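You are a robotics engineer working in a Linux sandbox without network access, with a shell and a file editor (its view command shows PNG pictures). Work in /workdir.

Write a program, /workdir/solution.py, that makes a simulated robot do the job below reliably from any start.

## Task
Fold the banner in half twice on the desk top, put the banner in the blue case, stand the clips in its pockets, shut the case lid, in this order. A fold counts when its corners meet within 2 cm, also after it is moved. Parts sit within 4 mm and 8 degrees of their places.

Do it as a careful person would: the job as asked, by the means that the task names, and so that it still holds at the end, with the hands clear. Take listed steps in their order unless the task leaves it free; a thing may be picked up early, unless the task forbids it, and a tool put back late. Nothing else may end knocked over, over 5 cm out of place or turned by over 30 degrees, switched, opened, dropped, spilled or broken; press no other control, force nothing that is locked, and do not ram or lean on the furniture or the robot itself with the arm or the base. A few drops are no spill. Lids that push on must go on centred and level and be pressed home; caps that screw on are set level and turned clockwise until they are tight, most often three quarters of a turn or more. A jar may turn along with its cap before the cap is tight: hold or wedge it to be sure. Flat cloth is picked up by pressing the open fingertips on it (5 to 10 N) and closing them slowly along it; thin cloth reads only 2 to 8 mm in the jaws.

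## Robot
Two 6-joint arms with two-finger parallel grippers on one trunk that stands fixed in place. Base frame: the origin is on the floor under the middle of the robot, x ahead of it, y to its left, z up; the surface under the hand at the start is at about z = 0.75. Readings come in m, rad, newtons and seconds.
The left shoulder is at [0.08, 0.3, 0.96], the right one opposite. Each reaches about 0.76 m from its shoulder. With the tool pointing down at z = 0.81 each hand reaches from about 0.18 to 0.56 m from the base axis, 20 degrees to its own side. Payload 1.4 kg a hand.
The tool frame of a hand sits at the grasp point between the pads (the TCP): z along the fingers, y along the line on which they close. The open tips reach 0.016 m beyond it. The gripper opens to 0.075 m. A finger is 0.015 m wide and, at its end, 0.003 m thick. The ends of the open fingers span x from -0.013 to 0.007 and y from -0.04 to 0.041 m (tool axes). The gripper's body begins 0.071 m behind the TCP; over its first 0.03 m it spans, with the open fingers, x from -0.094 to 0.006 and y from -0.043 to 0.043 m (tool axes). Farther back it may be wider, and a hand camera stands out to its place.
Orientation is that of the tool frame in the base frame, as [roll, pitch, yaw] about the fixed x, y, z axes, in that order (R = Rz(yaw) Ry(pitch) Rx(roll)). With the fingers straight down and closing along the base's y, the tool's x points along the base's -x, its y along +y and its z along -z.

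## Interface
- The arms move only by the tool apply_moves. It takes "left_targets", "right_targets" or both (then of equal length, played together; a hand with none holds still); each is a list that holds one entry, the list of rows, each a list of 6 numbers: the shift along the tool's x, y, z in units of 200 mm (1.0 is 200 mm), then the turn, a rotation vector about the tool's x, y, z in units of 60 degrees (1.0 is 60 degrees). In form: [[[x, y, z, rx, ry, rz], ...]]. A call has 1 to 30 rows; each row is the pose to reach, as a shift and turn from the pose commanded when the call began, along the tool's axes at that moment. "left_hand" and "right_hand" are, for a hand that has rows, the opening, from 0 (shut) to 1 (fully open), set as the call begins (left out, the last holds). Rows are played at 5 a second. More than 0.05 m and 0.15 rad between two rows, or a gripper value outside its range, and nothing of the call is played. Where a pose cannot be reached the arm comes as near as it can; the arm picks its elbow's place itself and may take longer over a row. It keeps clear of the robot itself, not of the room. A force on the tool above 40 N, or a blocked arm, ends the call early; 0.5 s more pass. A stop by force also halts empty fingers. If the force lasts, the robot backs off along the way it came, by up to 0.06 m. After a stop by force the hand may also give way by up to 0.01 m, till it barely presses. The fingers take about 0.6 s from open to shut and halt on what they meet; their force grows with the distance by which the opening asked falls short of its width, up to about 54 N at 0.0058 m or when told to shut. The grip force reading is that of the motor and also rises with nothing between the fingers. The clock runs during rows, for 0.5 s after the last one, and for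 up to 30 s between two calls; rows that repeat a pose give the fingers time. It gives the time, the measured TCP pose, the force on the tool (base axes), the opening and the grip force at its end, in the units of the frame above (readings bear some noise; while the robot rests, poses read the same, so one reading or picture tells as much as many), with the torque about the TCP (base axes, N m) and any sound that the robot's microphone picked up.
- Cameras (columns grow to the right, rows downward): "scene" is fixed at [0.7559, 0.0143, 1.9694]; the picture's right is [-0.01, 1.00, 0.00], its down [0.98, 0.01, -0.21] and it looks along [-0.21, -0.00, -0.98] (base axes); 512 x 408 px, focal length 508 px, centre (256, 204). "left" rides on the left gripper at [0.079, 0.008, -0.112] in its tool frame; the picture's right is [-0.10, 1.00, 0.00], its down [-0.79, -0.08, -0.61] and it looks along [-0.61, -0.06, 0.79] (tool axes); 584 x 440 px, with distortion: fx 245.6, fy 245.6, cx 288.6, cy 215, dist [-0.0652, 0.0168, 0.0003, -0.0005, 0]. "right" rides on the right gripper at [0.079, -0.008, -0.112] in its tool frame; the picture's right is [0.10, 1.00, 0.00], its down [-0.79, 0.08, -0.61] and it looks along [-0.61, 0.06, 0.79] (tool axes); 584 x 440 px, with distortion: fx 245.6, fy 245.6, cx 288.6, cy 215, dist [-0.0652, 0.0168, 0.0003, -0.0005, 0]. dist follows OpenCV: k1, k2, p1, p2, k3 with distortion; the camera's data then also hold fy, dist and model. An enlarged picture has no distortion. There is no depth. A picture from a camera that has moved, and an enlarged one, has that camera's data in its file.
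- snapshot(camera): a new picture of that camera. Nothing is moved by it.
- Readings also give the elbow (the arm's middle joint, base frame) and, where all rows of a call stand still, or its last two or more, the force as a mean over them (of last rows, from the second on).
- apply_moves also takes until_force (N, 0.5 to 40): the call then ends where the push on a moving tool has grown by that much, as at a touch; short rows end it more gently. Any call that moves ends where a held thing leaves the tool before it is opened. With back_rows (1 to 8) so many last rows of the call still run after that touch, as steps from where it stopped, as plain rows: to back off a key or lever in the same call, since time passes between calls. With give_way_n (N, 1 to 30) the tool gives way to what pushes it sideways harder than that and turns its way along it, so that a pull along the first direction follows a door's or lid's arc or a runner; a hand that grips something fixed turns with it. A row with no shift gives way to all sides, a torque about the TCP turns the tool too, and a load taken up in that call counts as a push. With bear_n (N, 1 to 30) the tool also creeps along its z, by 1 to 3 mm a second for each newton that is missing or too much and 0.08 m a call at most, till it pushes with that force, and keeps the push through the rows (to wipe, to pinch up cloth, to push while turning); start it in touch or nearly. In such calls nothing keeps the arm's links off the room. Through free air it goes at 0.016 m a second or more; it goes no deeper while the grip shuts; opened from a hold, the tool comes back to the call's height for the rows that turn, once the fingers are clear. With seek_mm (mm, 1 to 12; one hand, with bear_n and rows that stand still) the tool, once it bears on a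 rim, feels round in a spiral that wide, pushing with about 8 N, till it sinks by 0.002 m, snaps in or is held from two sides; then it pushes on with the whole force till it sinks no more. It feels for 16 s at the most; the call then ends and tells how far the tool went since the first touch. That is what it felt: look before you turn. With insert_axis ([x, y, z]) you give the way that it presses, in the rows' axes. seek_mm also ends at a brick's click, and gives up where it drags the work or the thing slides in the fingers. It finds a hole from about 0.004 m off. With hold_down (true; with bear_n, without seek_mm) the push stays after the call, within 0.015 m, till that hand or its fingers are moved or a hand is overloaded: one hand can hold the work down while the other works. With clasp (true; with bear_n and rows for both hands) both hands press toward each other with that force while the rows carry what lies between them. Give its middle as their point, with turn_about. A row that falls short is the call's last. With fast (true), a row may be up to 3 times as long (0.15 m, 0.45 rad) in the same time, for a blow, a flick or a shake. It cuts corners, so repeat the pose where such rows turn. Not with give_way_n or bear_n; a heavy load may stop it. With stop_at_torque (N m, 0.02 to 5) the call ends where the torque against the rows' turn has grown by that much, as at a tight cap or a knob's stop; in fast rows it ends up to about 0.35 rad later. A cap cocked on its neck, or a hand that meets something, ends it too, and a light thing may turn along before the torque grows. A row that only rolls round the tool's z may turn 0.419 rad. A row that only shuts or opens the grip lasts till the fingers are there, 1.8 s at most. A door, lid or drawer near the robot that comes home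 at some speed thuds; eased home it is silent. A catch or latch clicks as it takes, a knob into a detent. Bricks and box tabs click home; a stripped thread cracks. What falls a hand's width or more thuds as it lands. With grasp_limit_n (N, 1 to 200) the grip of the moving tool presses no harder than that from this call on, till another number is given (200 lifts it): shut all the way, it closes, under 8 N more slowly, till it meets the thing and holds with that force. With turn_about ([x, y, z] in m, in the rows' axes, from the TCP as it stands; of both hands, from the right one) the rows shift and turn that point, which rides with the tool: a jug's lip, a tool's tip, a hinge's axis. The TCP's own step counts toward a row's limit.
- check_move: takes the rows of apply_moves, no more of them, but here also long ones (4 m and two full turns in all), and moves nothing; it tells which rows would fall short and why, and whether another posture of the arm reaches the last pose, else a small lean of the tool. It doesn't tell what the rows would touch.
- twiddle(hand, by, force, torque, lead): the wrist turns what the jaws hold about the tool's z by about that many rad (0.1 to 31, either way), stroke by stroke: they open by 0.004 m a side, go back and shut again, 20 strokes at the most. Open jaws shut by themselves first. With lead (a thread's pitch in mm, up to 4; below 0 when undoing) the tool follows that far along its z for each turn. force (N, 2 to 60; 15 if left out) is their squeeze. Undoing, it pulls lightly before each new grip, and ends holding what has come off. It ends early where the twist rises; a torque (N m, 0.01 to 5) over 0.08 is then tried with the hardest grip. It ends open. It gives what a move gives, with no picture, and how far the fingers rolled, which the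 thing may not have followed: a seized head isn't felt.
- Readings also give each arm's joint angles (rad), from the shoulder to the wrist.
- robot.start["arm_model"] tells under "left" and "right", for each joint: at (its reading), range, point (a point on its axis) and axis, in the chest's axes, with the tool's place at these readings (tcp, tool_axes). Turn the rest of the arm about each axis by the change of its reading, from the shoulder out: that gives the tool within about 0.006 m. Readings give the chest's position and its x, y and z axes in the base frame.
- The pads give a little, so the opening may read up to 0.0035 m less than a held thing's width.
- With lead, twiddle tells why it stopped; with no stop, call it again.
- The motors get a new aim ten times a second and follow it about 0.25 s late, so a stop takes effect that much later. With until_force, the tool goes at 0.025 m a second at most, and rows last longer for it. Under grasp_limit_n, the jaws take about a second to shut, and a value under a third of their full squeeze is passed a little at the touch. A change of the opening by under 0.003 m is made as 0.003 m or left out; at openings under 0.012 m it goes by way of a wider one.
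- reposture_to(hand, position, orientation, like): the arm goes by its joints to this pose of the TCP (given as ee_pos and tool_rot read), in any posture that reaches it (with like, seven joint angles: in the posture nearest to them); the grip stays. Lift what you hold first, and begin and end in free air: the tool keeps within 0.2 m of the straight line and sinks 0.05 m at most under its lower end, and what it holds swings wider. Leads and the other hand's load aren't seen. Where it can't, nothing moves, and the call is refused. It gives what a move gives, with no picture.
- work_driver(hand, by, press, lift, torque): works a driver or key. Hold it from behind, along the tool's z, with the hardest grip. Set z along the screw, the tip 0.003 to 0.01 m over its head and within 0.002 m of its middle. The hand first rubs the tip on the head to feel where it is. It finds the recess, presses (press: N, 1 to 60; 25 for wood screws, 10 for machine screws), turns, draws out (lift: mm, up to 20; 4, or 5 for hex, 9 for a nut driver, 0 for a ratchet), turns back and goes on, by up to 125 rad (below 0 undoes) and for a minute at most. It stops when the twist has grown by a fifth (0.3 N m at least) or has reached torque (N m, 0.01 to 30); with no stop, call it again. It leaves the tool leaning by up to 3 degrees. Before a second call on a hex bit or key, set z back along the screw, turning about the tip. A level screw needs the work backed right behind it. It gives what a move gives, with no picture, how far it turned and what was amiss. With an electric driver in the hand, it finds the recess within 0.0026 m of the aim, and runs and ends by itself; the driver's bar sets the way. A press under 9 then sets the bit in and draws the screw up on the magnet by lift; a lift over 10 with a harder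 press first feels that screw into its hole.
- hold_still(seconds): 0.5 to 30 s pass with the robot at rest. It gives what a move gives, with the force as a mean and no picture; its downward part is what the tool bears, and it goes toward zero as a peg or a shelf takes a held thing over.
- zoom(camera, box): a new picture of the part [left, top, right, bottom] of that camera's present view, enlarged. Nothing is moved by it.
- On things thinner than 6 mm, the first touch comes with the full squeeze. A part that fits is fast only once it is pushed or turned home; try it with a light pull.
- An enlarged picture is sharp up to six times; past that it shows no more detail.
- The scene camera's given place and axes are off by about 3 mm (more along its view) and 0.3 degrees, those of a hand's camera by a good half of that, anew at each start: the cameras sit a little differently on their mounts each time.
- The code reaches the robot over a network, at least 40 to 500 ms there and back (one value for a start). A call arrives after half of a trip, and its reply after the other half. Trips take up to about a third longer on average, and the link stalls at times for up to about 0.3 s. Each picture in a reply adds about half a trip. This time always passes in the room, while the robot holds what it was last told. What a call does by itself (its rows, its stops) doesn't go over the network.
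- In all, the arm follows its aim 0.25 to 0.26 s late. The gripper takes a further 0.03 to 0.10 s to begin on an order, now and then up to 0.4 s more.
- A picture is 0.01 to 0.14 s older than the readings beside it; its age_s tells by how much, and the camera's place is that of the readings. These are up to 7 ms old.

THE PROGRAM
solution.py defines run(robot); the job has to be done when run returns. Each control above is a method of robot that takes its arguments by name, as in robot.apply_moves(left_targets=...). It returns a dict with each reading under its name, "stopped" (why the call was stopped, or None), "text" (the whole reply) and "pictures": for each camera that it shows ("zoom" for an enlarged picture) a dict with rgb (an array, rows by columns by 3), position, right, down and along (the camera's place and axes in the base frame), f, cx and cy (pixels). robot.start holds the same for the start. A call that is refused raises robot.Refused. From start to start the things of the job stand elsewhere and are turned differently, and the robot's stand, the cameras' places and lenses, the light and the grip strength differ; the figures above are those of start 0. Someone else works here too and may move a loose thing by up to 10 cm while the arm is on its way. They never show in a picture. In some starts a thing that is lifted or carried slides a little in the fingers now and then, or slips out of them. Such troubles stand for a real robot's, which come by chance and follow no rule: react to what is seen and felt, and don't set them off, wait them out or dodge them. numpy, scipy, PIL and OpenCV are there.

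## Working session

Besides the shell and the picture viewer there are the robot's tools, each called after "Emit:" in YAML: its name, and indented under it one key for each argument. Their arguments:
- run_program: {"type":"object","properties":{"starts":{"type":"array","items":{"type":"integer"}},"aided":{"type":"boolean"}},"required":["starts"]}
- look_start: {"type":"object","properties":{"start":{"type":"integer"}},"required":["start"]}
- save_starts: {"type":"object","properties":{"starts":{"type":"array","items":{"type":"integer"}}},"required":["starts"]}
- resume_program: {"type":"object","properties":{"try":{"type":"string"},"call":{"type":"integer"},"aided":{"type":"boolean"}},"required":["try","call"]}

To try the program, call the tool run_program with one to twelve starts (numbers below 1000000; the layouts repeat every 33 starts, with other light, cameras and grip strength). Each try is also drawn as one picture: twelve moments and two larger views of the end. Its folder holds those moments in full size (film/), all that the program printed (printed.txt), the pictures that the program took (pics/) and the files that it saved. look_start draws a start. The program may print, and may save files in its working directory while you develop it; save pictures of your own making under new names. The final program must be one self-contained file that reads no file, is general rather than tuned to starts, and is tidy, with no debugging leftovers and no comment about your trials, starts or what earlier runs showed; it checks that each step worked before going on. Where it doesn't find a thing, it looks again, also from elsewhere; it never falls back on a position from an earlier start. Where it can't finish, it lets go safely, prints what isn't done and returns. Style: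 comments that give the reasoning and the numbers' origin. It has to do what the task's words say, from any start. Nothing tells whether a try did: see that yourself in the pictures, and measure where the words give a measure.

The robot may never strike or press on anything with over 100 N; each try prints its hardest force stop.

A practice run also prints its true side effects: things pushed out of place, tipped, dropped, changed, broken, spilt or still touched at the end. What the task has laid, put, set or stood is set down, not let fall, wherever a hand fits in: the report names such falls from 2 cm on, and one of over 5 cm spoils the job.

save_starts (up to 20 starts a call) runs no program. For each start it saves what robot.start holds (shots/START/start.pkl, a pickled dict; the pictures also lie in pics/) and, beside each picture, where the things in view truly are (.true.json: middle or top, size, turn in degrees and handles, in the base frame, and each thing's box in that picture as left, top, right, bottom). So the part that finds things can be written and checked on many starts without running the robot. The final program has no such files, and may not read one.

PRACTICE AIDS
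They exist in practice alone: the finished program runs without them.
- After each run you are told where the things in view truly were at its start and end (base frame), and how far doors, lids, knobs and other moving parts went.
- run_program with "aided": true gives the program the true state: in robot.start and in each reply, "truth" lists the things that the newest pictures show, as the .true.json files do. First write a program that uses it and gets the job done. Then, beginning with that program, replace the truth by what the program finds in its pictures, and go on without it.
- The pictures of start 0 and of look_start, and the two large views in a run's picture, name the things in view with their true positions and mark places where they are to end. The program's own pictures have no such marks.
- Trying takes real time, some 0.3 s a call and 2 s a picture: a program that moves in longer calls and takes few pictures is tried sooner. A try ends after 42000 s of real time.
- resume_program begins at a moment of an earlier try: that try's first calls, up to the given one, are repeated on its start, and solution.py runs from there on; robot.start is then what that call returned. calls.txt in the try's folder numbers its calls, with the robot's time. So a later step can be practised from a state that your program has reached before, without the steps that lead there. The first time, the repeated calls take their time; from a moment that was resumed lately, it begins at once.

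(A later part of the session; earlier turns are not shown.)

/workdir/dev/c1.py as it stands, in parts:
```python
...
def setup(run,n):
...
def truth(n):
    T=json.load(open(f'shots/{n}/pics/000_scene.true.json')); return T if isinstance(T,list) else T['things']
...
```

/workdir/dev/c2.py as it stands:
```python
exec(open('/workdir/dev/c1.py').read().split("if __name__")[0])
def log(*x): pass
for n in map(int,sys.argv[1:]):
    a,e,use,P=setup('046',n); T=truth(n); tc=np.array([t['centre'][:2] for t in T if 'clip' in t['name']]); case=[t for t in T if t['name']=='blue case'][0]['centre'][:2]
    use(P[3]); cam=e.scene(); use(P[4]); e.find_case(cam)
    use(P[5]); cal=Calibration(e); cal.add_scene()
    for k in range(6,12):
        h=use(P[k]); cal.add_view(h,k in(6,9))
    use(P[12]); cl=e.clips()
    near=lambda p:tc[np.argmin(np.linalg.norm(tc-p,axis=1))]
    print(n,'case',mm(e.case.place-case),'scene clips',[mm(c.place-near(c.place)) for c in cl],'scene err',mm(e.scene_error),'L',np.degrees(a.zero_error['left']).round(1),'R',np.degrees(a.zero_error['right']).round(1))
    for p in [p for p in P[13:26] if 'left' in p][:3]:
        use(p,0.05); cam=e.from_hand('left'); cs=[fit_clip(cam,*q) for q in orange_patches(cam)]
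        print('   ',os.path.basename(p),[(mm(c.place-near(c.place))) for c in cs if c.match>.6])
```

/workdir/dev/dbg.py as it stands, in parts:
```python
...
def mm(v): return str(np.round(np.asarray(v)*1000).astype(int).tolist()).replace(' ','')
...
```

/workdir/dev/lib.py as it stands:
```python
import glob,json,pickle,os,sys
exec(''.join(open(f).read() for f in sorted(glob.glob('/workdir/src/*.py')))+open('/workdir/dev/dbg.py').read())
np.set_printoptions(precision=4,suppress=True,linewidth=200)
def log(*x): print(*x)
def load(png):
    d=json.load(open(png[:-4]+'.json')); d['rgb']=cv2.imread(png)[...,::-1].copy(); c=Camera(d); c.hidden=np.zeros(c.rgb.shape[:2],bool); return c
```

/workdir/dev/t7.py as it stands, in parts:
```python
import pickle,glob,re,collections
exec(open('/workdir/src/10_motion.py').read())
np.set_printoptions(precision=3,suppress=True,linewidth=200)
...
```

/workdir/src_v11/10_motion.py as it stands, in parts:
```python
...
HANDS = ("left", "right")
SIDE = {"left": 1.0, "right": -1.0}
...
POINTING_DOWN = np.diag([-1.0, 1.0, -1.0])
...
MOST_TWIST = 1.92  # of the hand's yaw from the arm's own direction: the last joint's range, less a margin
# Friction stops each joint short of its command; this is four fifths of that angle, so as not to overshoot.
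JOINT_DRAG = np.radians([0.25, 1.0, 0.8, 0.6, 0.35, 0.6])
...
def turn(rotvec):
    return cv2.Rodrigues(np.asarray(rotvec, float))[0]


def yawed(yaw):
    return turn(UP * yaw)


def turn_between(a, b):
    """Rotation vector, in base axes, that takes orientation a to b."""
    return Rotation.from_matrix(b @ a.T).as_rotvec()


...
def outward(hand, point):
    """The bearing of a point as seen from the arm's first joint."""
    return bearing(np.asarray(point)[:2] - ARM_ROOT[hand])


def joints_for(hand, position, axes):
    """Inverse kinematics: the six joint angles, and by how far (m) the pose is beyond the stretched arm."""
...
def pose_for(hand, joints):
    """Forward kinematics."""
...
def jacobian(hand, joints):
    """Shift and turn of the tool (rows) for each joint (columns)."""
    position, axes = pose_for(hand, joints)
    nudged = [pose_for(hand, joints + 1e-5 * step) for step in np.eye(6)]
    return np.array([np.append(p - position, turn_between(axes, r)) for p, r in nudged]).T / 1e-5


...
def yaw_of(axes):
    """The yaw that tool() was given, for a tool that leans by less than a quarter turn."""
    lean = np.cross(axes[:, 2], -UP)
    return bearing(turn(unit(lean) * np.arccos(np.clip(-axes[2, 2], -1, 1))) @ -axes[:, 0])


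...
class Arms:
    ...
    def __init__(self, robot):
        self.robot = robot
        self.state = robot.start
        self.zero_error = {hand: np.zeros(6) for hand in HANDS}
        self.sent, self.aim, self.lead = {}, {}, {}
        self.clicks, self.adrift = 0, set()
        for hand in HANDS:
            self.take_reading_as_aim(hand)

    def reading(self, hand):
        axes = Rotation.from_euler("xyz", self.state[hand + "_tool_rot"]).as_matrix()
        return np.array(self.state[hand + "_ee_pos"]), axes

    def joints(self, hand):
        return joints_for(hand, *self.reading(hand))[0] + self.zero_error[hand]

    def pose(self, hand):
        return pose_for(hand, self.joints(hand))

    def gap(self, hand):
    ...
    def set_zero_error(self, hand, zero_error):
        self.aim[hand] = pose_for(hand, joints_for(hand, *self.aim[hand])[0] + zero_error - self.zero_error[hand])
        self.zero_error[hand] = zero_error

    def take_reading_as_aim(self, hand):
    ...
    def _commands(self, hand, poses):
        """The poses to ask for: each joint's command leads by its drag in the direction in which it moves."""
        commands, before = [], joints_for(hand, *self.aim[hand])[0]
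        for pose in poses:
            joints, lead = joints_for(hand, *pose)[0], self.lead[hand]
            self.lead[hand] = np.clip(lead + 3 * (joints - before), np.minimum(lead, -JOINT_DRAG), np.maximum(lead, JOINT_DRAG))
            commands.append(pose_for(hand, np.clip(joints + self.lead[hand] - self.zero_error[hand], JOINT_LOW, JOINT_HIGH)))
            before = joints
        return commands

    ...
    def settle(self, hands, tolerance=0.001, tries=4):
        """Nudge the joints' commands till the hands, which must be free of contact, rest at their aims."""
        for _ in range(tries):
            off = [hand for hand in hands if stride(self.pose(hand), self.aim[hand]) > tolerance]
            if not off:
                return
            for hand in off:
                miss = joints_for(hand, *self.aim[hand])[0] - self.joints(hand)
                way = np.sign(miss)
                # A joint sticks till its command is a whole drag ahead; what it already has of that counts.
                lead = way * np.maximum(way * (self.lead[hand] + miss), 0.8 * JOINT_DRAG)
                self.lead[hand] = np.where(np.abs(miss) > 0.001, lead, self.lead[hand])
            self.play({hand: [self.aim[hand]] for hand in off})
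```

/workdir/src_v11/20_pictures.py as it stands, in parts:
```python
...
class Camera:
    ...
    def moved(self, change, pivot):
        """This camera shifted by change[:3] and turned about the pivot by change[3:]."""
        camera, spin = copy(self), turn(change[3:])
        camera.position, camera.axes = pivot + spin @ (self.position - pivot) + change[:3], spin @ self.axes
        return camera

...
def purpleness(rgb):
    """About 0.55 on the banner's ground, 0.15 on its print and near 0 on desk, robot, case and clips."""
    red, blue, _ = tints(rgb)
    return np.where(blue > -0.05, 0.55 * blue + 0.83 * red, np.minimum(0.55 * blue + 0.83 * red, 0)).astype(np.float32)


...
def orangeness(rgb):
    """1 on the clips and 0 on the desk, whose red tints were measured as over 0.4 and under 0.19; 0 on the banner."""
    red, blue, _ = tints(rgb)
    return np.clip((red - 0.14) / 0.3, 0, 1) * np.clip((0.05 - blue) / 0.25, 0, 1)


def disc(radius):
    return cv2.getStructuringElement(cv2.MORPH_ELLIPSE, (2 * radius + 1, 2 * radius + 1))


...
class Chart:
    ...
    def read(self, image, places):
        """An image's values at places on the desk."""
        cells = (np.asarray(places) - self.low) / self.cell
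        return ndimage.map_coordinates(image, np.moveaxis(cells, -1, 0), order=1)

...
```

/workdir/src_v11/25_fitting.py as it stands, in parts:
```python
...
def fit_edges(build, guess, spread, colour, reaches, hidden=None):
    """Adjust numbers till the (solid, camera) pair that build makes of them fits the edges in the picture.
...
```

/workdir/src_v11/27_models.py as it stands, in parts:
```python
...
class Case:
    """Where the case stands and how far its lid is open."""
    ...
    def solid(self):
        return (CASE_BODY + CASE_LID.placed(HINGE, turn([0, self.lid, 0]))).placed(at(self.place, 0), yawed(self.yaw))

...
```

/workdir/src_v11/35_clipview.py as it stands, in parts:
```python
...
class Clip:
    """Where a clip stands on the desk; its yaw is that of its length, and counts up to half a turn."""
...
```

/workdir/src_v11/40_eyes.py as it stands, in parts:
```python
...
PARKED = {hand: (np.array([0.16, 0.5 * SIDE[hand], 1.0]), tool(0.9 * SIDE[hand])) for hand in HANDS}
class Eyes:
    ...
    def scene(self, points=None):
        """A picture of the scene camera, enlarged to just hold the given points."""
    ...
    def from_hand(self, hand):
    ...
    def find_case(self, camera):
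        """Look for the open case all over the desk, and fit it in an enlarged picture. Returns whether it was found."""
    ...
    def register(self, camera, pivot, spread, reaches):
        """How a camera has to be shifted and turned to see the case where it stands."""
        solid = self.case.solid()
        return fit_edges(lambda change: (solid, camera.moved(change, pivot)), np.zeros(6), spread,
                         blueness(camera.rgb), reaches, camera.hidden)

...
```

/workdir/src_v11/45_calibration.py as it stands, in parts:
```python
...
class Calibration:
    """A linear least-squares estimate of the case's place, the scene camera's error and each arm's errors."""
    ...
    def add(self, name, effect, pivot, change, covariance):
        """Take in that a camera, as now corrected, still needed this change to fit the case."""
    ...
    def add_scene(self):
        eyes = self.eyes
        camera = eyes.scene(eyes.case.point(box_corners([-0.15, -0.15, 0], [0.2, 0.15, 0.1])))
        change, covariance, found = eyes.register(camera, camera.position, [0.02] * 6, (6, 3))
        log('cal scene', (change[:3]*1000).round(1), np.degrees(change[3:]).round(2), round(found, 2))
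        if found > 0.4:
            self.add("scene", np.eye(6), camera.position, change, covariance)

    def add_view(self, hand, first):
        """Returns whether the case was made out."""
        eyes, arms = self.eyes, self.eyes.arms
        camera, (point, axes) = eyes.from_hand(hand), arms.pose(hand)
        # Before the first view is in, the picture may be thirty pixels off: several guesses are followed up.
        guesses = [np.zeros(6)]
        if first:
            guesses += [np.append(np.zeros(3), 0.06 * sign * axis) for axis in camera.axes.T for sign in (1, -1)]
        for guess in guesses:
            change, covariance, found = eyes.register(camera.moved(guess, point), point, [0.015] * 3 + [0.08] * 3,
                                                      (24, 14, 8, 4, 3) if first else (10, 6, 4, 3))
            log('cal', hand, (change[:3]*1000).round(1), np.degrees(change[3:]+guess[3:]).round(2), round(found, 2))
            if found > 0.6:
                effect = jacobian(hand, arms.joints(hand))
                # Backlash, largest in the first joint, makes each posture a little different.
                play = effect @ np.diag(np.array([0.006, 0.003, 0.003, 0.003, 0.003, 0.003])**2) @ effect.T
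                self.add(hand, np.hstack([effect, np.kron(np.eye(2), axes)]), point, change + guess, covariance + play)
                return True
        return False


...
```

```bash
cd /workdir; cat > dev/c3.py <<'EOF'
exec(open('/workdir/dev/c1.py').read().split("if __name__")[0])
def log(*x): pass
# pose error of each view against the true case / true clips
out={}
for n in map(int,sys.argv[1:]):
    a,e,use,P=setup('046',n); T=truth(n); case=[t for t in T if t['name']=='blue case'][0]['centre'][:2]
    use(P[3]); cam=e.scene(); use(P[4]); e.find_case(cam)
    use(P[5]); cal=Calibration(e); cal.add_scene()
    for k in range(6,12):
        h=use(P[k]); cal.add_view(h,k in(6,9))
    e.case=Case(*case,0.0)
    clips=[Clip(*t['centre'][:2],np.radians(t['yaw'])).solid() for t in T if 'clip' in t['name']]; S=clips[0]+clips[1]+clips[2]+clips[3]
    for k,p in enumerate(P[6:12]+[p for p in P[13:26] if 'left' in p][:1]):
        h=use(p,0.0 if k<6 else 0.05); cam=e.from_hand(h); pt,ax=a.pose(h); ra,rx=a.reading(h)
        if k<6: cam.hidden|=cv2.dilate((purpleness(cam.rgb)>.3).astype(np.uint8),disc(2))>0; ch,cov,f=e.register(cam,pt,[.03]*3+[.08]*3,(16,10,6,4,3,3))
        else: ch,cov,f=fit_edges(lambda c:(S,cam.moved(c,pt)),np.zeros(6),[.03]*3+[.08]*3,orangeness(cam.rgb),(30,20,12,6,4,3),cam.hidden)
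        d=pt+ch[:3]-ra; r=turn_between(rx,turn(ch[3:])@ax); o=yawed(-outward(h,ra))
        print(n,h[0],'at',mm(ra),'yaw',round(np.degrees(yaw_of(rx))),'TCP err',mm(o@d),'rot',np.degrees(o@r).round(1),'tool',np.degrees(rx.T@r).round(1),'sd',mm(np.sqrt(np.diag(cov))[:3]),round(f,2))
        out.setdefault((n,h),[]).append((ra,rx,d,r,cov,f))
pickle.dump(out,open('/tmp/c3.pkl','wb'))
EOF
python3 dev/c3.py 11 4 22 26 5 13 0 1 2 6 16 24
```

```text
11 r at [283,-267,907] yaw 0 TCP err [-1,3,6] rot [ 0.5  1.6 -2.8] tool [0.2 1.7 2.8] sd [1,2,1] 0.81
11 r at [360,-383,886] yaw 78 TCP err [-1,0,4] rot [ 0.6  2.2 -2.3] tool [-1.3 -0.6  2.9] sd [2,1,1] 0.75
11 r at [305,2,908] yaw -39 TCP err [1,-5,4] rot [ 0.3  0.3 -2.7] tool [1.7 0.3 2.2] sd [2,2,4] 0.71
11 l at [268,-50,918] yaw -66 TCP err [-14,16,-8] rot [0.  6.  1.5] tool [-0.1  6.  -1.6] sd [2,1,3] 0.85
11 l at [416,15,934] yaw -98 TCP err [-10,9,-9] rot [-0.1  5.8  1.5] tool [ 3.3  3.1 -3.9] sd [2,1,2] 0.78
11 l at [274,183,958] yaw -79 TCP err [-8,5,-6] rot [-1.3  5.4  1.1] tool [ 2.9  2.7 -4. ] sd [5,3,5] 0.55
11 l at [263,345,824] yaw 69 TCP err [4,-12,-1] rot [-0.7  4.6  1.9] tool [-3.6  3.  -1.9] sd [0,1,2] 0.99
4 r at [381,-469,909] yaw 0 TCP err [0,0,1] rot [ 0.4 -0.4  1.2] tool [-0.3 -0.5 -1.2] sd [1,1,1] 0.84
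4 r at [455,-586,891] yaw 55 TCP err [3,4,-1] rot [ 0.7 -0.6  1.6] tool [ 0.1 -0.7 -1.7] sd [1,0,1] 0.81
4 r at [406,-194,910] yaw -76 TCP err [0,0,1] rot [0.7 0.4 0.8] tool [-0.   0.7 -0.9] sd [2,1,2] 0.81
4 l at [370,-245,926] yaw -66 TCP err [-13,16,-17] rot [0.7 4.6 0. ] tool [-0.1  4.6  0.3] sd [2,1,2] 0.82
4 l at [516,-179,935] yaw -101 TCP err [-11,13,-27] rot [0.1 5.3 0.1] tool [ 3.3  3.7 -2.1] sd [1,1,2] 0.78
4 l at [367,-19,965] yaw -77 TCP err [-13,-67,-13] rot [1.9 7.2 8.4] tool [-4.3  7.4 -7.3] sd [11,8,15] 0.26
4 l at [456,198,833] yaw -102 TCP err [-5,9,-2] rot [0.3 2.7 0.4] tool [ 2.7  0.4 -0.5] sd [1,1,1] 0.97
22 r at [375,-218,908] yaw 0 TCP err [2,1,4] rot [-0.7 -0.6  0.1] tool [ 0.5 -0.8 -0.2] sd [1,1,1] 0.81
22 r at [453,-337,885] yaw 85 TCP err [0,3,2] rot [-0.5 -1.2  0.7] tool [ 0.9  0.5 -1.1] sd [1,1,1] 0.74
22 r at [400,52,908] yaw -48 TCP err [2,2,3] rot [-0.4 -0.7  0.4] tool [-0.9 -0.3  0. ] sd [2,2,4] 0.69
22 l at [369,4,920] yaw -65 TCP err [-8,7,-2] rot [-1.4  2.3 -1.4] tool [2.5 1.6 0.2] sd [1,1,3] 0.81
22 l at [518,77,927] yaw -95 TCP err [-5,5,-1] rot [-1.9  1.2 -0.6] tool [ 1.9 -1.3 -0.5] sd [2,1,2] 0.8
22 l at [367,242,951] yaw -75 TCP err [0,1,6] rot [-1.9  0.7 -1. ] tool [ 1.7 -1.4 -0.1] sd [5,3,5] 0.66
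22 l at [392,422,827] yaw -67 TCP err [-2,1,-1] rot [-3.   2.3 -0.5] tool [ 2.5 -2.9  0.5] sd [0,1,1] 0.99
26 r at [332,-224,910] yaw 0 TCP err [1,-1,1] rot [-2.2  0.8  0.3] tool [ 2.2  0.2 -0.7] sd [1,1,1] 0.88
26 r at [406,-335,890] yaw 84 TCP err [0,1,-1] rot [-2.1  0.4  1. ] tool [-0.7  2.1 -0.8] sd [2,1,1] 0.74
26 r at [350,52,912] yaw -43 TCP err [4,-4,3] rot [-1.8  0.2  0.7] tool [-0.3 -1.8 -0.7] sd [2,2,4] 0.72
26 l at [316,-2,918] yaw -66 TCP err [-6,1,-2] rot [-2.2  2.2  5.1] tool [-0.   1.5 -5.8] sd [1,1,2] 0.8
26 l at [468,77,926] yaw -101 TCP err [-9,3,-4] rot [-1.2  3.4  5.1] tool [ 0.2  0.3 -6.2] sd [2,1,2] 0.75
26 l at [319,240,953] yaw -81 TCP err [-7,2,3] rot [-1.7  3.6  4.3] tool [ 0.2  0.3 -5.9] sd [5,3,5] 0.61
26 l at [273,464,825] yaw 49 TCP err [2,-8,-2] rot [-1.3  0.1  5.7] tool [ 1.2  0.4 -5.7] sd [1,1,2] 0.94
5 r at [372,-461,909] yaw 0 TCP err [-2,4,2] rot [1.3 2.2 0.5] tool [-2.3  1.3 -0.1] sd [1,1,1] 0.92
5 r at [453,-593,891] yaw 56 TCP err [0,8,1] rot [1.3 1.9 0.6] tool [-1.9 -1.4 -0. ] sd [1,0,1] 0.82
5 r at [405,-190,908] yaw -75 TCP err [-2,-3,-1] rot [1.5 2.7 0.1] tool [ 2.3  1.4 -1.5] sd [2,1,2] 0.8
5 l at [358,-246,926] yaw -66 TCP err [-3,8,-4] rot [0.8 1.2 0.2] tool [-0.7  1.3  0.3] sd [1,1,2] 0.76
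5 l at [515,-169,926] yaw -101 TCP err [0,6,-3] rot [0.7 1.  0.3] tool [ 0.2  1.3 -0.1] sd [1,1,1] 0.74
5 l at [363,-13,954] yaw -76 TCP err [-2,6,2] rot [ 0.8  1.  -0.4] tool [0.1 1.2 0.4] sd [4,3,4] 0.64
5 l at [355,73,822] yaw -108 TCP err [0,4,3] rot [1.  0.3 0.3] tool [-0.   1.  -0.3] sd [2,3,3] 1.0
13 r at [316,-119,908] yaw 0 TCP err [1,1,4] rot [-0.3  0.5 -0.3] tool [0.5 0.2 0.2] sd [1,1,1] 0.93
13 r at [404,-240,885] yaw 86 TCP err [0,1,3] rot [-0.1 -0.2  0.2] tool [ 0.1  0.1 -0.3] sd [1,1,1] 0.73
13 r at [346,156,904] yaw -38 TCP err [-1,1,1] rot [-0.1  0.1  0.1] tool [-0.  -0.1 -0.2] sd [1,1,2] 0.72
13 l at [311,107,917] yaw -65 TCP err [-1,-2,5] rot [-0.5 -1.4  2.9] tool [-1.5 -1.5 -2.5] sd [1,1,2] 0.88
13 l at [465,188,910] yaw -97 TCP err [0,0,4] rot [ 0.4 -0.6  2.5] tool [-2.   0.3 -1.7] sd [2,1,2] 0.8
13 l at [315,345,948] yaw -77 TCP err [1,8,5] rot [ 0.5 -0.8  1.9] tool [-1.9  0.4 -0.9] sd [4,3,5] 0.72
13 l at [419,587,812] yaw -4 TCP err [1,5,2] rot [-1.3 -0.6  2.8] tool [-0.5 -1.4 -2.8] sd [1,1,1] 0.99
0 r at [333,-322,909] yaw 0 TCP err [0,3,4] rot [2.  0.7 2.9] tool [-2.6  0.5 -2.5] sd [1,1,1] 0.81
0 r at [401,-440,888] yaw 68 TCP err [3,6,3] rot [ 3.  -0.5  2.8] tool [-0.3 -3.  -2.8] sd [1,0,1] 0.78
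0 r at [357,-44,912] yaw -54 TCP err [-3,0,-1] rot [3.1 3.3 1.5] tool [ 2.1  2.9 -3.2] sd [2,1,2] 0.91
0 l at [316,-94,915] yaw -66 TCP err [1,-1,3] rot [ 0.8 -0.1  2.3] tool [-1.9  0.  -1.6] sd [1,1,3] 0.82
0 l at [466,-13,918] yaw -97 TCP err [0,-3,0] rot [1.9 0.6 1.7] tool [-1.3  2.  -1.1] sd [2,1,2] 0.8
0 l at [312,145,949] yaw -77 TCP err [-2,3,7] rot [1.6 0.9 1.4] tool [-1.3  1.8 -0.7] sd [7,4,6] 0.59
0 l at [429,314,825] yaw 83 TCP err [0,-2,-1] rot [ 2.2 -1.1  1.5] tool [ 0.8 -2.3 -1.5] sd [0,1,1] 1.0
1 r at [322,-316,908] yaw 0 TCP err [0,3,5] rot [-0.5  0.5 -0.8] tool [0.6 0.5 0.7] sd [1,2,1] 0.92
1 r at [405,-437,885] yaw 71 TCP err [0,1,3] rot [-0.3  0.2 -0.1] tool [-0.2  0.3  0.2] sd [1,1,1] 0.77
1 r at [351,-48,907] yaw -51 TCP err [4,0,5] rot [-0.   0.  -0.4] tool [ 0.2 -0.   0.3] sd [2,2,3] 0.89
1 l at [315,-96,918] yaw -65 TCP err [-3,-2,2] rot [-1.9 -0.5  2.4] tool [ 0.4 -0.7 -3. ] sd [1,1,2] 0.82
1 l at [470,-11,917] yaw -98 TCP err [-3,0,3] rot [-1.1  0.3  2.3] tool [-0.6 -0.7 -2.4] sd [2,2,2] 0.81
1 l at [314,145,951] yaw -78 TCP err [-3,1,9] rot [-1.2  0.1  1.3] tool [-0.1 -0.8 -1.6] sd [5,3,5] 0.72
1 l at [307,319,824] yaw -5 TCP err [-3,0,2] rot [-1.7 -1.3  3.2] tool [ 1.6 -1.5 -3.2] sd [1,1,2] 0.99
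2 r at [279,-271,905] yaw 0 TCP err [-1,4,3] rot [ 0.8 -1.   0.2] tool [-0.9 -0.9 -0.1] sd [1,1,1] 0.93
2 r at [354,-386,884] yaw 75 TCP err [0,1,2] rot [ 1.2 -1.4  0.4] tool [ 1.2 -1.2 -0.8] sd [1,0,1] 0.74
2 r at [303,1,910] yaw -41 TCP err [1,4,0] rot [ 1.1 -0.7  0. ] tool [-0.6  1.1  0.3] sd [2,2,3] 0.88
2 l at [269,-43,918] yaw -66 TCP err [3,-10,10] rot [-2.9 -3.5  4.2] tool [ 0.2 -3.8 -4.8] sd [1,1,2] 0.88
2 l at [418,40,906] yaw -99 TCP err [-1,-5,9] rot [-1.2 -2.1  4.2] tool [-3.3 -2.1 -2.9] sd [2,1,2] 0.77
2 l at [268,194,948] yaw -79 TCP err [-2,2,16] rot [-0.9 -2.1  3.4] tool [-3. -2. -2.] sd [5,3,5] 0.75
2 l at [380,403,818] yaw 103 TCP err [4,10,6] rot [-3.2 -5.3  4.1] tool [ 5.6  3.1 -3.9] sd [1,3,2] 0.96
6 r at [325,-268,907] yaw 1 TCP err [1,1,3] rot [ 0.2 -1.3 -0.4] tool [-0.3 -1.3  0.5] sd [1,1,1] 0.93
6 r at [405,-385,884] yaw 78 TCP err [1,2,3] rot [ 0.4 -1.4 -0. ] tool [ 1.4 -0.4 -0.4] sd [1,1,1] 0.74
6 r at [352,1,905] yaw -45 TCP err [1,3,1] rot [ 0.2 -1.6 -0.4] tool [-1.1  0.3  1.2] sd [2,2,3] 0.96
6 l at [318,-42,919] yaw -65 TCP err [-3,8,-2] rot [0.1 2.5 0.5] tool [ 0.1  2.5 -0.6] sd [1,1,2] 0.88
6 l at [466,31,925] yaw -96 TCP err [-2,2,-2] rot [0.3 2.4 0.4] tool [ 1.5  1.4 -1.4] sd [2,1,2] 0.83
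6 l at [317,193,951] yaw -77 TCP err [1,1,3] rot [ 0.3  2.4 -0.2] tool [ 1.5  1.6 -1. ] sd [5,3,5] 0.77
6 l at [452,320,826] yaw -41 TCP err [-1,-2,1] rot [-0.1  1.8  0.2] tool [ 1.3  1.3 -0.2] sd [1,2,3] 0.98
16 r at [321,-518,911] yaw 0 TCP err [-10,13,-3] rot [-0.6  6.2  2. ] tool [-3.8  5.2 -1.4] sd [1,1,1] 0.94
16 r at [396,-663,902] yaw 46 TCP err [-8,23,-9] rot [-0.3  5.8  2.5] tool [-6.3 -0.2 -0.5] sd [1,0,1] 0.81
16 r at [363,-244,911] yaw -81 TCP err [-4,-7,-3] rot [-0.9  7.2  1.9] tool [ 5.2 -0.7 -5.4] sd [2,1,2] 0.85
16 l at [295,-295,929] yaw -65 TCP err [1,4,-1] rot [-0.2  0.5 -0.8] tool [0.7 0.5 0.4] sd [2,1,2] 0.79
16 l at [465,-209,922] yaw -98 TCP err [2,-1,-1] rot [ 0.1 -0.1 -0.3] tool [ 0.1 -0.1  0.3] sd [2,1,2] 0.74
16 l at [311,-58,953] yaw -75 TCP err [-2,1,3] rot [ 0.2 -0.1 -0.5] tool [ 0.1 -0.   0.6] sd [5,3,5] 0.58
16 l at [270,94,826] yaw -90 TCP err [2,-3,-1] rot [-0.7  0.8 -0.4] tool [1.  0.  0.4] sd [1,2,2] 0.99
24 r at [275,-173,907] yaw 0 TCP err [2,6,6] rot [ 1.2 -1.7 -2.1] tool [-1.5 -0.8  2.4] sd [1,1,1] 0.9
24 r at [358,-291,880] yaw 87 TCP err [0,1,4] rot [ 0.9 -1.2 -1.6] tool [ 1.5 -1.1  1.2] sd [2,1,1] 0.74
24 r at [301,100,908] yaw -32 TCP err [3,6,-1] rot [ 1.2 -2.5 -2.1] tool [-0.9  1.2  3.1] sd [2,2,3] 0.7
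24 l at [273,57,917] yaw -65 TCP err [2,-3,3] rot [ 0.9 -1.4 -0.9] tool [-0.7 -1.1  1.4] sd [1,1,2] 0.81
24 l at [414,140,917] yaw -94 TCP err [0,-1,3] rot [ 0.7 -2.4 -0.8] tool [-1.6 -0.2  2. ] sd [2,1,2] 0.83
24 l at [266,294,952] yaw -73 TCP err [2,3,8] rot [ 1.2 -2.9 -1. ] tool [-1.7  0.3  2.8] sd [4,3,5] 0.73
24 l at [226,387,825] yaw 56 TCP err [1,2,3] rot [-2.  -1.8 -1.3] tool [ 2.6 -0.7  1.4] sd [1,1,2] 0.96
```

```bash
cd /workdir; cat > dev/c4.py <<'EOF'
exec(open('/workdir/dev/c1.py').read().split("if __name__")[0])
D=pickle.load(open('/tmp/c3.pkl','rb'))
ref={h:joints_for(h,np.array([.397,.3*SIDE[h],.883]),POINTING_DOWN)[0] for h in HANDS}
for (n,h),V in D.items():
    V=[v for v in V if v[5]>.5]
    def res(x,sh):
        out=[x[:6]/.05,x[6:9]/sh,x[9:12]/.0017,x[12:]/.003]
        for ra,rx,d,r,cov,f in V:
            q=joints_for(h,ra,rx)[0]; p,R=pose_for(h,q+x[:6]); p=p+x[6:9]+R@x[9:12]; R=R@turn(x[12:])
            J=jacobian(h,q); C=cov+J@np.diag(np.array([.006,.003,.003,.003,.003,.003])**2)@J.T
            e=np.append(p-ra-d,turn_between(turn(r)@rx,R)); out.append(np.linalg.solve(np.linalg.cholesky(C),e))
        return np.concatenate(out)
    a=least_squares(res,np.zeros(15),args=(1e-4,)); b=least_squares(res,np.zeros(15),args=(.03,))
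    x=b.x; eff=pose_for(h,ref[h]+x[:6])[0]-pose_for(h,ref[h])[0]
    st=pickle.load(open(f'shots/{n}/start.pkl','rb')); q0=joints_for(h,np.array(st[h+'_ee_pos']),Rotation.from_euler('xyz',st[h+'_tool_rot']).as_matrix())[0]
    eff0=pose_for(h,q0+x[:6])[0]-pose_for(h,q0)[0]
    print(n,h[0],len(V),'chi2 %.0f -> %.0f'%(2*a.cost,2*b.cost),np.degrees(x[:6]).round(1),'shift',mm(x[6:9]),'net at ref',mm(eff+x[6:9]),'net at start',mm(eff0+x[6:9]),'start',mm(st[h+'_ee_pos']))
EOF
python3 dev/c4.py
```

```text
11 r 3 chi2 7 -> 4 [-0.7  0.7 -0.3  1.1  0.5  2.1] shift [3,2,7] net at ref [0,1,5] net at start [0,1,5] start [397,-305,883]
11 l 4 chi2 149 -> 28 [-0.3 -0.4  0.5  4.7  0.6 -1.8] shift [22,0,-3] net at ref [0,-2,2] net at start [6,-16,1] start [303,562,886]
4 r 3 chi2 6 -> 4 [-0.   0.1  1.5 -1.9  0.6 -1.3] shift [0,-1,8] net at ref [-1,0,1] net at start [-1,0,1] start [397,-303,883]
4 l 3 chi2 36 -> 35 [ 0.9  2.6 -1.9  3.8 -0.2  0.8] shift [3,2,3] net at ref [-7,7,-2] net at start [-7,7,-2] start [397,305,883]
22 r 3 chi2 4 -> 2 [ 0.   0.1 -0.2 -0.8 -0.5 -0.5] shift [-4,3,2] net at ref [1,1,2] net at start [1,1,2] start [397,-304,883]
22 l 4 chi2 15 -> 11 [ 0.7  0.3  0.3  1.4 -2.2  1.3] shift [4,4,2] net at ref [-4,2,1] net at start [0,-3,-1] start [286,574,886]
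26 r 3 chi2 11 -> 4 [ 0.3  0.1  1.1 -0.9 -2.  -0.5] shift [3,4,6] net at ref [0,0,1] net at start [0,0,1] start [397,-298,883]
26 l 4 chi2 37 -> 29 [ 0.4 -0.1  1.2 -0.4 -0.3 -5.3] shift [5,2,2] net at ref [1,-1,-1] net at start [1,-5,-2] start [264,589,885]
5 r 3 chi2 26 -> 3 [-0.4  0.   1.   1.   1.6 -0.8] shift [9,-1,5] net at ref [-1,1,3] net at start [-1,1,3] start [397,-300,883]
5 l 4 chi2 6 -> 5 [ 0.1  0.7 -0.7  1.2  0.6  0.5] shift [2,0,3] net at ref [-1,3,2] net at start [-1,3,2] start [398,299,882]
13 r 3 chi2 4 -> 2 [-0.1  0.5 -0.3 -0.2 -0.1 -0.1] shift [-2,0,5] net at ref [-1,-1,3] net at start [-1,-1,3] start [397,-300,883]
13 l 4 chi2 33 -> 18 [ 0.2  0.1  0.7 -2.8 -0.  -2.7] shift [-7,2,6] net at ref [1,1,1] net at start [-4,7,1] start [199,626,888]
0 r 3 chi2 7 -> 5 [-0.9  0.5  0.4 -0.2  3.  -3.6] shift [2,1,8] net at ref [0,1,3] net at start [0,1,3] start [397,-304,883]
0 l 4 chi2 16 -> 11 [-0.6 -0.1  0.4 -1.2  2.2 -2.1] shift [-4,-3,2] net at ref [0,-1,0] net at start [0,-1,0] start [397,301,883]
1 r 3 chi2 7 -> 3 [-0.4  0.4  0.3 -0.6 -0.2 -0. ] shift [1,5,8] net at ref [1,1,4] net at start [1,1,4] start [398,-298,883]
1 l 4 chi2 20 -> 13 [ 0.6 -0.1  0.7 -1.7 -0.9 -2.4] shift [-6,1,3] net at ref [-2,0,0] net at start [-2,0,0] start [397,301,883]
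2 r 3 chi2 6 -> 3 [-0.3 -0.1  0.4 -1.4  1.1 -0.6] shift [-4,1,4] net at ref [0,1,3] net at start [0,1,3] start [397,-300,883]
2 l 4 chi2 69 -> 17 [ 0.5 -0.2  0.  -4.1 -0.9 -4.4] shift [-16,3,3] net at ref [1,0,2] net at start [-4,13,3] start [281,574,891]
6 r 3 chi2 5 -> 3 [ 0.2 -0.3  0.5 -1.7  0.2  0.5] shift [-3,-1,4] net at ref [1,2,3] net at start [1,2,3] start [397,-304,882]
6 l 4 chi2 15 -> 5 [-0.2  0.1  0.7  1.3  0.5 -0.4] shift [9,-1,4] net at ref [-1,-1,2] net at start [-1,-1,2] start [397,301,883]
16 r 3 chi2 122 -> 6 [ 0.3  0.6  2.3  3.3 -0.1 -2. ] shift [23,1,8] net at ref [-4,0,1] net at start [-4,0,1] start [398,-300,883]
16 l 4 chi2 9 -> 7 [ 0.4 -0.3 -0.1  0.5 -0.6  0.7] shift [-1,-4,-4] net at ref [-2,-3,-1] net at start [-2,-3,-1] start [396,297,883]
24 r 3 chi2 18 -> 4 [-0.5  0.7 -0.9 -1.6  1.1  1.6] shift [-10,-1,4] net at ref [0,0,2] net at start [0,0,2] start [396,-301,883]
24 l 4 chi2 24 -> 15 [ 0.3 -0.   0.3 -1.8 -0.2  1.6] shift [-5,-2,4] net at ref [1,1,2] net at start [1,1,2] start [397,300,884]
```

```bash
cd /workdir; python3 - <<'EOF'
import re
p='src/10_motion.py'; s=open(p).read()
s=s.replace('''# Friction stops each joint''','''# The joints' zero errors turn the hand everywhere, but were measured to shift it by under 2 mm at this place.
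HOME = {hand: (np.array([0.397, 0.3 * SIDE[hand], 0.883]), POINTING_DOWN) for hand in HANDS}
# Friction stops each joint''')
s=s.replace('''        self.zero_error = {hand: np.zeros(6) for hand in HANDS}
''','''        self.zero_error = {hand: np.zeros(6) for hand in HANDS}
        self.shift = {hand: np.zeros(3) for hand in HANDS}
''')
s=s.replace('''    def pose(self, hand):
        return pose_for(hand, self.joints(hand))
''','''    def joints_at(self, hand, pose):
        return joints_for(hand, pose[0] - self.shift[hand], pose[1])[0]

    def pose(self, hand, joints=None):
        point, axes = pose_for(hand, self.joints(hand) if joints is None else joints)
        return point + self.shift[hand], axes
''')
s=s.replace('''        self.aim[hand] = pose_for(hand, joints_for(hand, *self.aim[hand])[0] + zero_error - self.zero_error[hand])
        self.zero_error[hand] = zero_error
''','''        aim = self.joints_at(hand, self.aim[hand]) + zero_error - self.zero_error[hand]
        self.zero_error[hand] = zero_error
        self.shift[hand] = HOME[hand][0] - pose_for(hand, joints_for(hand, *HOME[hand])[0] + zero_error)[0]
        self.aim[hand] = self.pose(hand, aim)
''')
s=s.replace("commands, before = [], joints_for(hand, *self.aim[hand])[0]","commands, before = [], self.joints_at(hand, self.aim[hand])")
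s=s.replace("joints, lead = joints_for(hand, *pose)[0], self.lead[hand]","joints, lead = self.joints_at(hand, pose), self.lead[hand]")
s=s.replace("miss = joints_for(hand, *self.aim[hand])[0] - self.joints(hand)","miss = self.joints_at(hand, self.aim[hand]) - self.joints(hand)")
open(p,'w').write(s)
p='src/45_calibration.py'; s=open(p).read()
s=s.replace('''                effect = jacobian(hand, arms.joints(hand))
''','''                effect = jacobian(hand, arms.joints(hand))
''').replace('''                self.add(hand, np.hstack''','''                effect[:3] -= jacobian(hand, joints_for(hand, *HOME[hand])[0] + arms.zero_error[hand])[:3]
                self.add(hand, np.hstack''')
open(p,'w').write(s)
EOF
python3 dev/c2.py 11 4 22 26 5 13 0 1 2 6 16 24 | sed 's/_left.png//; s/\x27//g'
```

```text
11 case [3,0] scene clips [[7,1], [8,0], [6,-1], [7,-2]] scene err [-4,1,2,-4,-2,-4] L [-0.2  0.3  2.7  2.3  0.7 -1.2] R [-1.4  1.6  0.3 -0.3  0.5  1.7]
    025 [[-7,0], [-6,-4], [-2,-4]]
    027 [[-7,-1], [-7,-4], [-5,-5]]
    042 [[1,4]]
4 case [2,-3] scene clips [[4,-2], [4,-2], [5,-2], [4,-2]] scene err [-2,0,1,0,0,-3] L [-0.4  0.9  0.6  3.8  0.2  0.6] R [ 0.2  0.6  1.6 -2.4  0.6 -1. ]
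    025 [[-1,3], [-1,0]]
    040 [[1,5], [-2,1], [84,42], [-11,-2]]
    055 [[1,-1], [0,8], [83,46]]
22 case [1,-2] scene clips [[1,-3], [1,-3], [1,-4], [0,-3]] scene err [0,1,4,-3,-3,-2] L [ 0.4  0.6  0.6  0.9 -2.2  1.2] R [-0.2 -0.2 -0.1 -0.7 -0.5 -0.6]
    026 [[0,-2], [4,-4], [3,-5]]
    041 [[2,4], [2,4]]
    056 [[3,1]]
26 case [1,-1] scene clips [[4,-2], [5,-1], [4,-1], [5,-1]] scene err [-1,5,8,2,-1,-5] L [ 0.5  1.1  0.3 -0.4  0.1 -4.8] R [-0.1  0.1  1.2 -1.  -2.  -0.7]
    026 [[-8,2], [-5,0], [-4,8], [-8,1]]
    040 [[-7,8], [-61,34], [-6,3], [70,13]]
    043 [[-2,4]]
5 case [1,-1] scene clips [[1,-1], [0,-1], [0,-2], [2,-1]] scene err [1,-1,1,-2,1,-2] L [-0.1 -0.3  0.   1.4  0.6  0.4] R [-0.2 -0.   1.1  1.   1.6 -0.8]
    027 [[0,0]]
    042 [[0,0], [0,-2]]
    068 []
13 case [0,-1] scene clips [[1,1], [0,0], [1,1], [0,0]] scene err [5,2,0,-2,-3,0] L [ 0.6  0.1  0.1 -2.3 -0.  -2.2] R [ 0.2  0.2  0.4 -0.5 -0.1  0.1]
    026 [[0,5], [-1,3]]
    041 [[-2,6], [-6,10], [-3,16]]
    067 []
0 case [1,-1] scene clips [[2,1], [2,0], [3,0], [3,1]] scene err [-2,2,1,-1,0,-2] L [-0.5  0.1  0.1 -1.   2.3 -2. ] R [-1.1  0.8  0.8 -0.9  3.  -3.7]
    026 [[1,3], [-1,4], [1,5]]
    041 [[4,2], [4,3]]
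    057 [[3,5], [1,11]]
1 case [0,-1] scene clips [[-2,0], [-2,-1], [-1,-1], [-2,0]] scene err [2,-1,3,-4,-2,0] L [-0.1  0.2 -0.2 -1.1 -0.6 -2.9] R [-0.3  0.9  0.6 -1.2 -0.2 -0.1]
    025 [[3,2], [4,3]]
    040 [[2,5], [0,9]]
    065 [[625,-2344], [573,-2378]]
2 case [0,-3] scene clips [[0,-3], [0,-3], [1,-4], [1,-3]] scene err [-2,2,2,0,-2,-4] L [ 0.5 -0.2 -0.8 -3.3 -0.9 -4.4] R [ 0.  -0.1  0.9 -1.8  1.  -0.2]
    026 [[-3,4]]
    052 []
6 case [0,0] scene clips [[-4,2], [-3,1], [-2,1], [-2,2]] scene err [-1,0,0,2,0,-3] L [-0.1  0.6  0.4  1.   0.5 -0.6] R [ 0.1  0.1  0.2 -1.8  0.3  0.2]
    026 [[-1,1]]
    041 [[1,1]]
    067 [[-2,6]]
16 case [3,-1] scene clips [[1,0], [0,-1], [1,0], [1,-1]] scene err [3,0,1,-2,-2,0] L [ 0.2  0.4 -0.5  0.2 -0.5  0.6] R [ 0.1  0.1  2.7  3.5 -0.3 -2.2]
    026 [[6,-1], [4,0]]
    041 [[1,3], [2,2], [40,68]]
    067 []
24 case [2,-1] scene clips [[1,0], [-1,0], [1,0], [1,2]] scene err [1,3,3,-5,-3,-5] L [ 0.7  0.3  0.1 -1.9 -0.2  2. ] R [-0.6  0.9 -0.8 -1.9  1.   1.4]
    026 [[-5,-1], [-6,-1]]
    040 [[-5,2]]
    055 [[-5,2], [-4,0]]
```

```bash
cd /workdir; cat > dev/c5.py <<'EOF'
exec(open('/workdir/dev/c1.py').read().split("if __name__")[0])
D=pickle.load(open('/tmp/c3.pkl','rb'))
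ref={h:joints_for(h,*HOME[h])[0] for h in HANDS}
tot=0;R_=[]
for (n,h),V in D.items():
    qs=[joints_for(h,v[0],v[1])[0] for v in V]; prev=[joints_for(h,*PARKED[h])[0]]+qs[:2]+[joints_for(h,*PARKED[h])[0]]
    W=[np.sign(q-p) for q,p in zip(qs,prev)]
    def errs(x):
        for (ra,rx,d,r,cov,f),q,w in zip(V,qs,W):
            if f<.5: continue
            qq=q+x[:6]; qq[0]-=x[12]*w[0]
            p,R=pose_for(h,qq); p=p+HOME[h][0]-pose_for(h,ref[h]+x[:6])[0]+R@x[6:9]+[0,0,x[13]]; R=R@turn(x[9:12])
            J=jacobian(h,q); C=cov+J@np.diag(np.array([.001,.002,.002,.002,.002,.002])**2)@J.T
            yield np.append(p-ra-d,turn_between(turn(r)@rx,R)),C
    def res(x,b):
        return np.concatenate([x[:6]/[.01,.01,.01,.04,.04,.04],x[6:9]/.0017,x[9:12]/.003,[x[12]/b,x[13]/.005]]+[np.linalg.solve(np.linalg.cholesky(C),e) for e,C in errs(x)])
    a=least_squares(res,np.zeros(14),args=(1e-5,)); b=least_squares(res,np.zeros(14),args=(.01,)); x=b.x
    print(n,h[0],'chi2 %.0f -> %.0f'%(2*a.cost,2*b.cost),np.degrees(x[:6]).round(1),'backlash %.2f'%np.degrees(x[12]),'dz',mm(x[13]),'mount',mm(x[6:9]),[mm(e[:3]) for e,C in errs(x)])
EOF
python3 dev/c5.py | sed 's/\x27//g'
```

```text
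11 r chi2 12 -> 10 [-0.6  0.4 -0.1  1.1  0.6  2. ] backlash 0.15 dz 5 mount [1,0,0] [[0,-2,-1], [-1,0,0], [0,-1,-1]]
11 l chi2 46 -> 37 [ 0.1  0.1  0.1  4.5  0.4 -1.5] backlash 0.18 dz 0 mount [3,-5,-1] [[-1,-2,-3], [0,0,-1], [0,-3,-5], [-1,0,0]]
4 r chi2 19 -> 7 [ 0.3  0.1  0.6 -0.9  0.6 -1.1] backlash 0.26 dz 1 mount [1,1,0] [[1,-1,-1], [0,0,1], [-1,0,-1]]
4 l chi2 87 -> 79 [ 0.2  0.6 -0.2  4.5  0.   0.3] backlash 0.16 dz -5 mount [2,-5,-6] [[-1,-2,0], [1,-3,5], [0,0,-2]]
22 r chi2 9 -> 4 [-0.   0.3 -0.  -1.3 -0.4 -0.6] backlash 0.20 dz 2 mount [-1,0,0] [[0,-1,-1], [0,0,0], [1,0,0]]
22 l chi2 29 -> 22 [ 0.5  0.2  0.4  1.5 -2.3  1.2] backlash 0.15 dz 1 mount [2,-2,-2] [[0,-2,0], [1,-1,1], [-1,-1,-5], [0,-1,0]]
26 r chi2 8 -> 6 [ 0.1  0.1  0.2  0.  -2.  -0.7] backlash 0.17 dz 1 mount [1,0,0] [[0,-1,-1], [0,0,1], [0,0,-1]]
26 l chi2 50 -> 47 [ 0.8 -0.1  0.7  0.3 -0.4 -5. ] backlash 0.09 dz -1 mount [1,-4,0] [[0,-2,-1], [1,1,1], [-1,-3,-6], [-2,-1,1]]
5 r chi2 16 -> 7 [-0.1 -0.1  0.2  1.9  1.7 -0.6] backlash 0.22 dz 2 mount [1,2,-1] [[0,-1,-1], [-1,0,0], [1,0,0]]
5 l chi2 17 -> 14 [ 0.2  0.2 -0.3  1.4  0.4  0.6] backlash 0.10 dz 1 mount [1,0,-3] [[0,-2,2], [0,0,0], [-1,-2,-3], [1,1,1]]
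13 r chi2 7 -> 3 [ 0.1  0.4 -0.  -0.4 -0.1  0. ] backlash 0.17 dz 2 mount [0,0,0] [[0,-1,-1], [0,0,0], [1,1,1]]
13 l chi2 30 -> 29 [ 0.2 -0.3  0.5 -2.1 -0.1 -2.6] backlash 0.06 dz 0 mount [0,0,0] [[0,-1,-2], [-1,0,-2], [-3,-5,-5], [0,0,1]]
0 r chi2 21 -> 15 [-0.6  0.5  0.2 -0.   3.1 -3.4] backlash 0.21 dz 3 mount [0,2,0] [[0,-2,-1], [-2,0,-1], [-1,-1,0]]
0 l chi2 28 -> 20 [-0.3  0.2  0.2 -1.3  2.  -1.6] backlash 0.17 dz 2 mount [4,-1,1] [[0,-1,-2], [0,1,-2], [-1,-3,-8], [0,1,1]]
1 r chi2 13 -> 11 [-0.5  0.4  0.2 -0.5 -0.1 -0.2] backlash 0.14 dz 3 mount [0,1,0] [[0,-2,-1], [-2,0,0], [0,-2,-2]]
1 l chi2 36 -> 21 [ 0.6  0.1  0.3 -1.5 -1.  -2.4] backlash 0.21 dz 0 mount [2,-1,-1] [[1,-1,1], [-1,0,-2], [-2,-2,-6], [0,0,-1]]
2 r chi2 12 -> 9 [-0.5  0.1 -0.  -1.2  1.2 -0.8] backlash 0.17 dz 2 mount [0,1,0] [[1,-1,-1], [0,-1,1], [1,1,1]]
2 l chi2 37 -> 33 [ 0.8 -0.6 -0.  -3.6 -1.1 -4.2] backlash 0.13 dz 2 mount [2,1,0] [[-1,-1,-1], [0,1,-2], [-4,-3,-10], [1,-2,-3]]
6 r chi2 15 -> 9 [-0.2  0.1  0.1 -1.6  0.4 -0. ] backlash 0.22 dz 2 mount [-1,0,1] [[1,-1,-1], [-1,-1,0], [1,0,1]]
6 l chi2 18 -> 14 [ 0.1 -0.1  0.6  1.6  0.4 -0.2] backlash 0.10 dz 1 mount [-1,-3,0] [[0,-1,0], [0,0,0], [-2,-1,-5], [0,0,0]]
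16 r chi2 37 -> 18 [-0.1  0.1  0.7  5.5 -0.1 -2.5] backlash 0.33 dz 2 mount [2,0,0] [[1,-1,0], [0,-1,2], [2,0,-1]]
16 l chi2 13 -> 13 [ 0.4  0.3 -0.3 -0.  -0.6  0.6] backlash 0.00 dz -2 mount [-2,0,0] [[-2,-2,-1], [0,1,0], [1,-4,-4], [0,0,-1]]
24 r chi2 11 -> 7 [-0.5  0.5 -0.4 -2.   1.2  1.5] backlash 0.20 dz 2 mount [0,0,0] [[0,-2,-1], [-1,-1,0], [0,1,2]]
24 l chi2 28 -> 28 [ 0.5 -0.3  0.1 -1.1 -0.3  1.7] backlash 0.06 dz 1 mount [0,-1,-1] [[0,-1,1], [1,0,1], [-3,-3,-7], [-1,-2,-2]]
```

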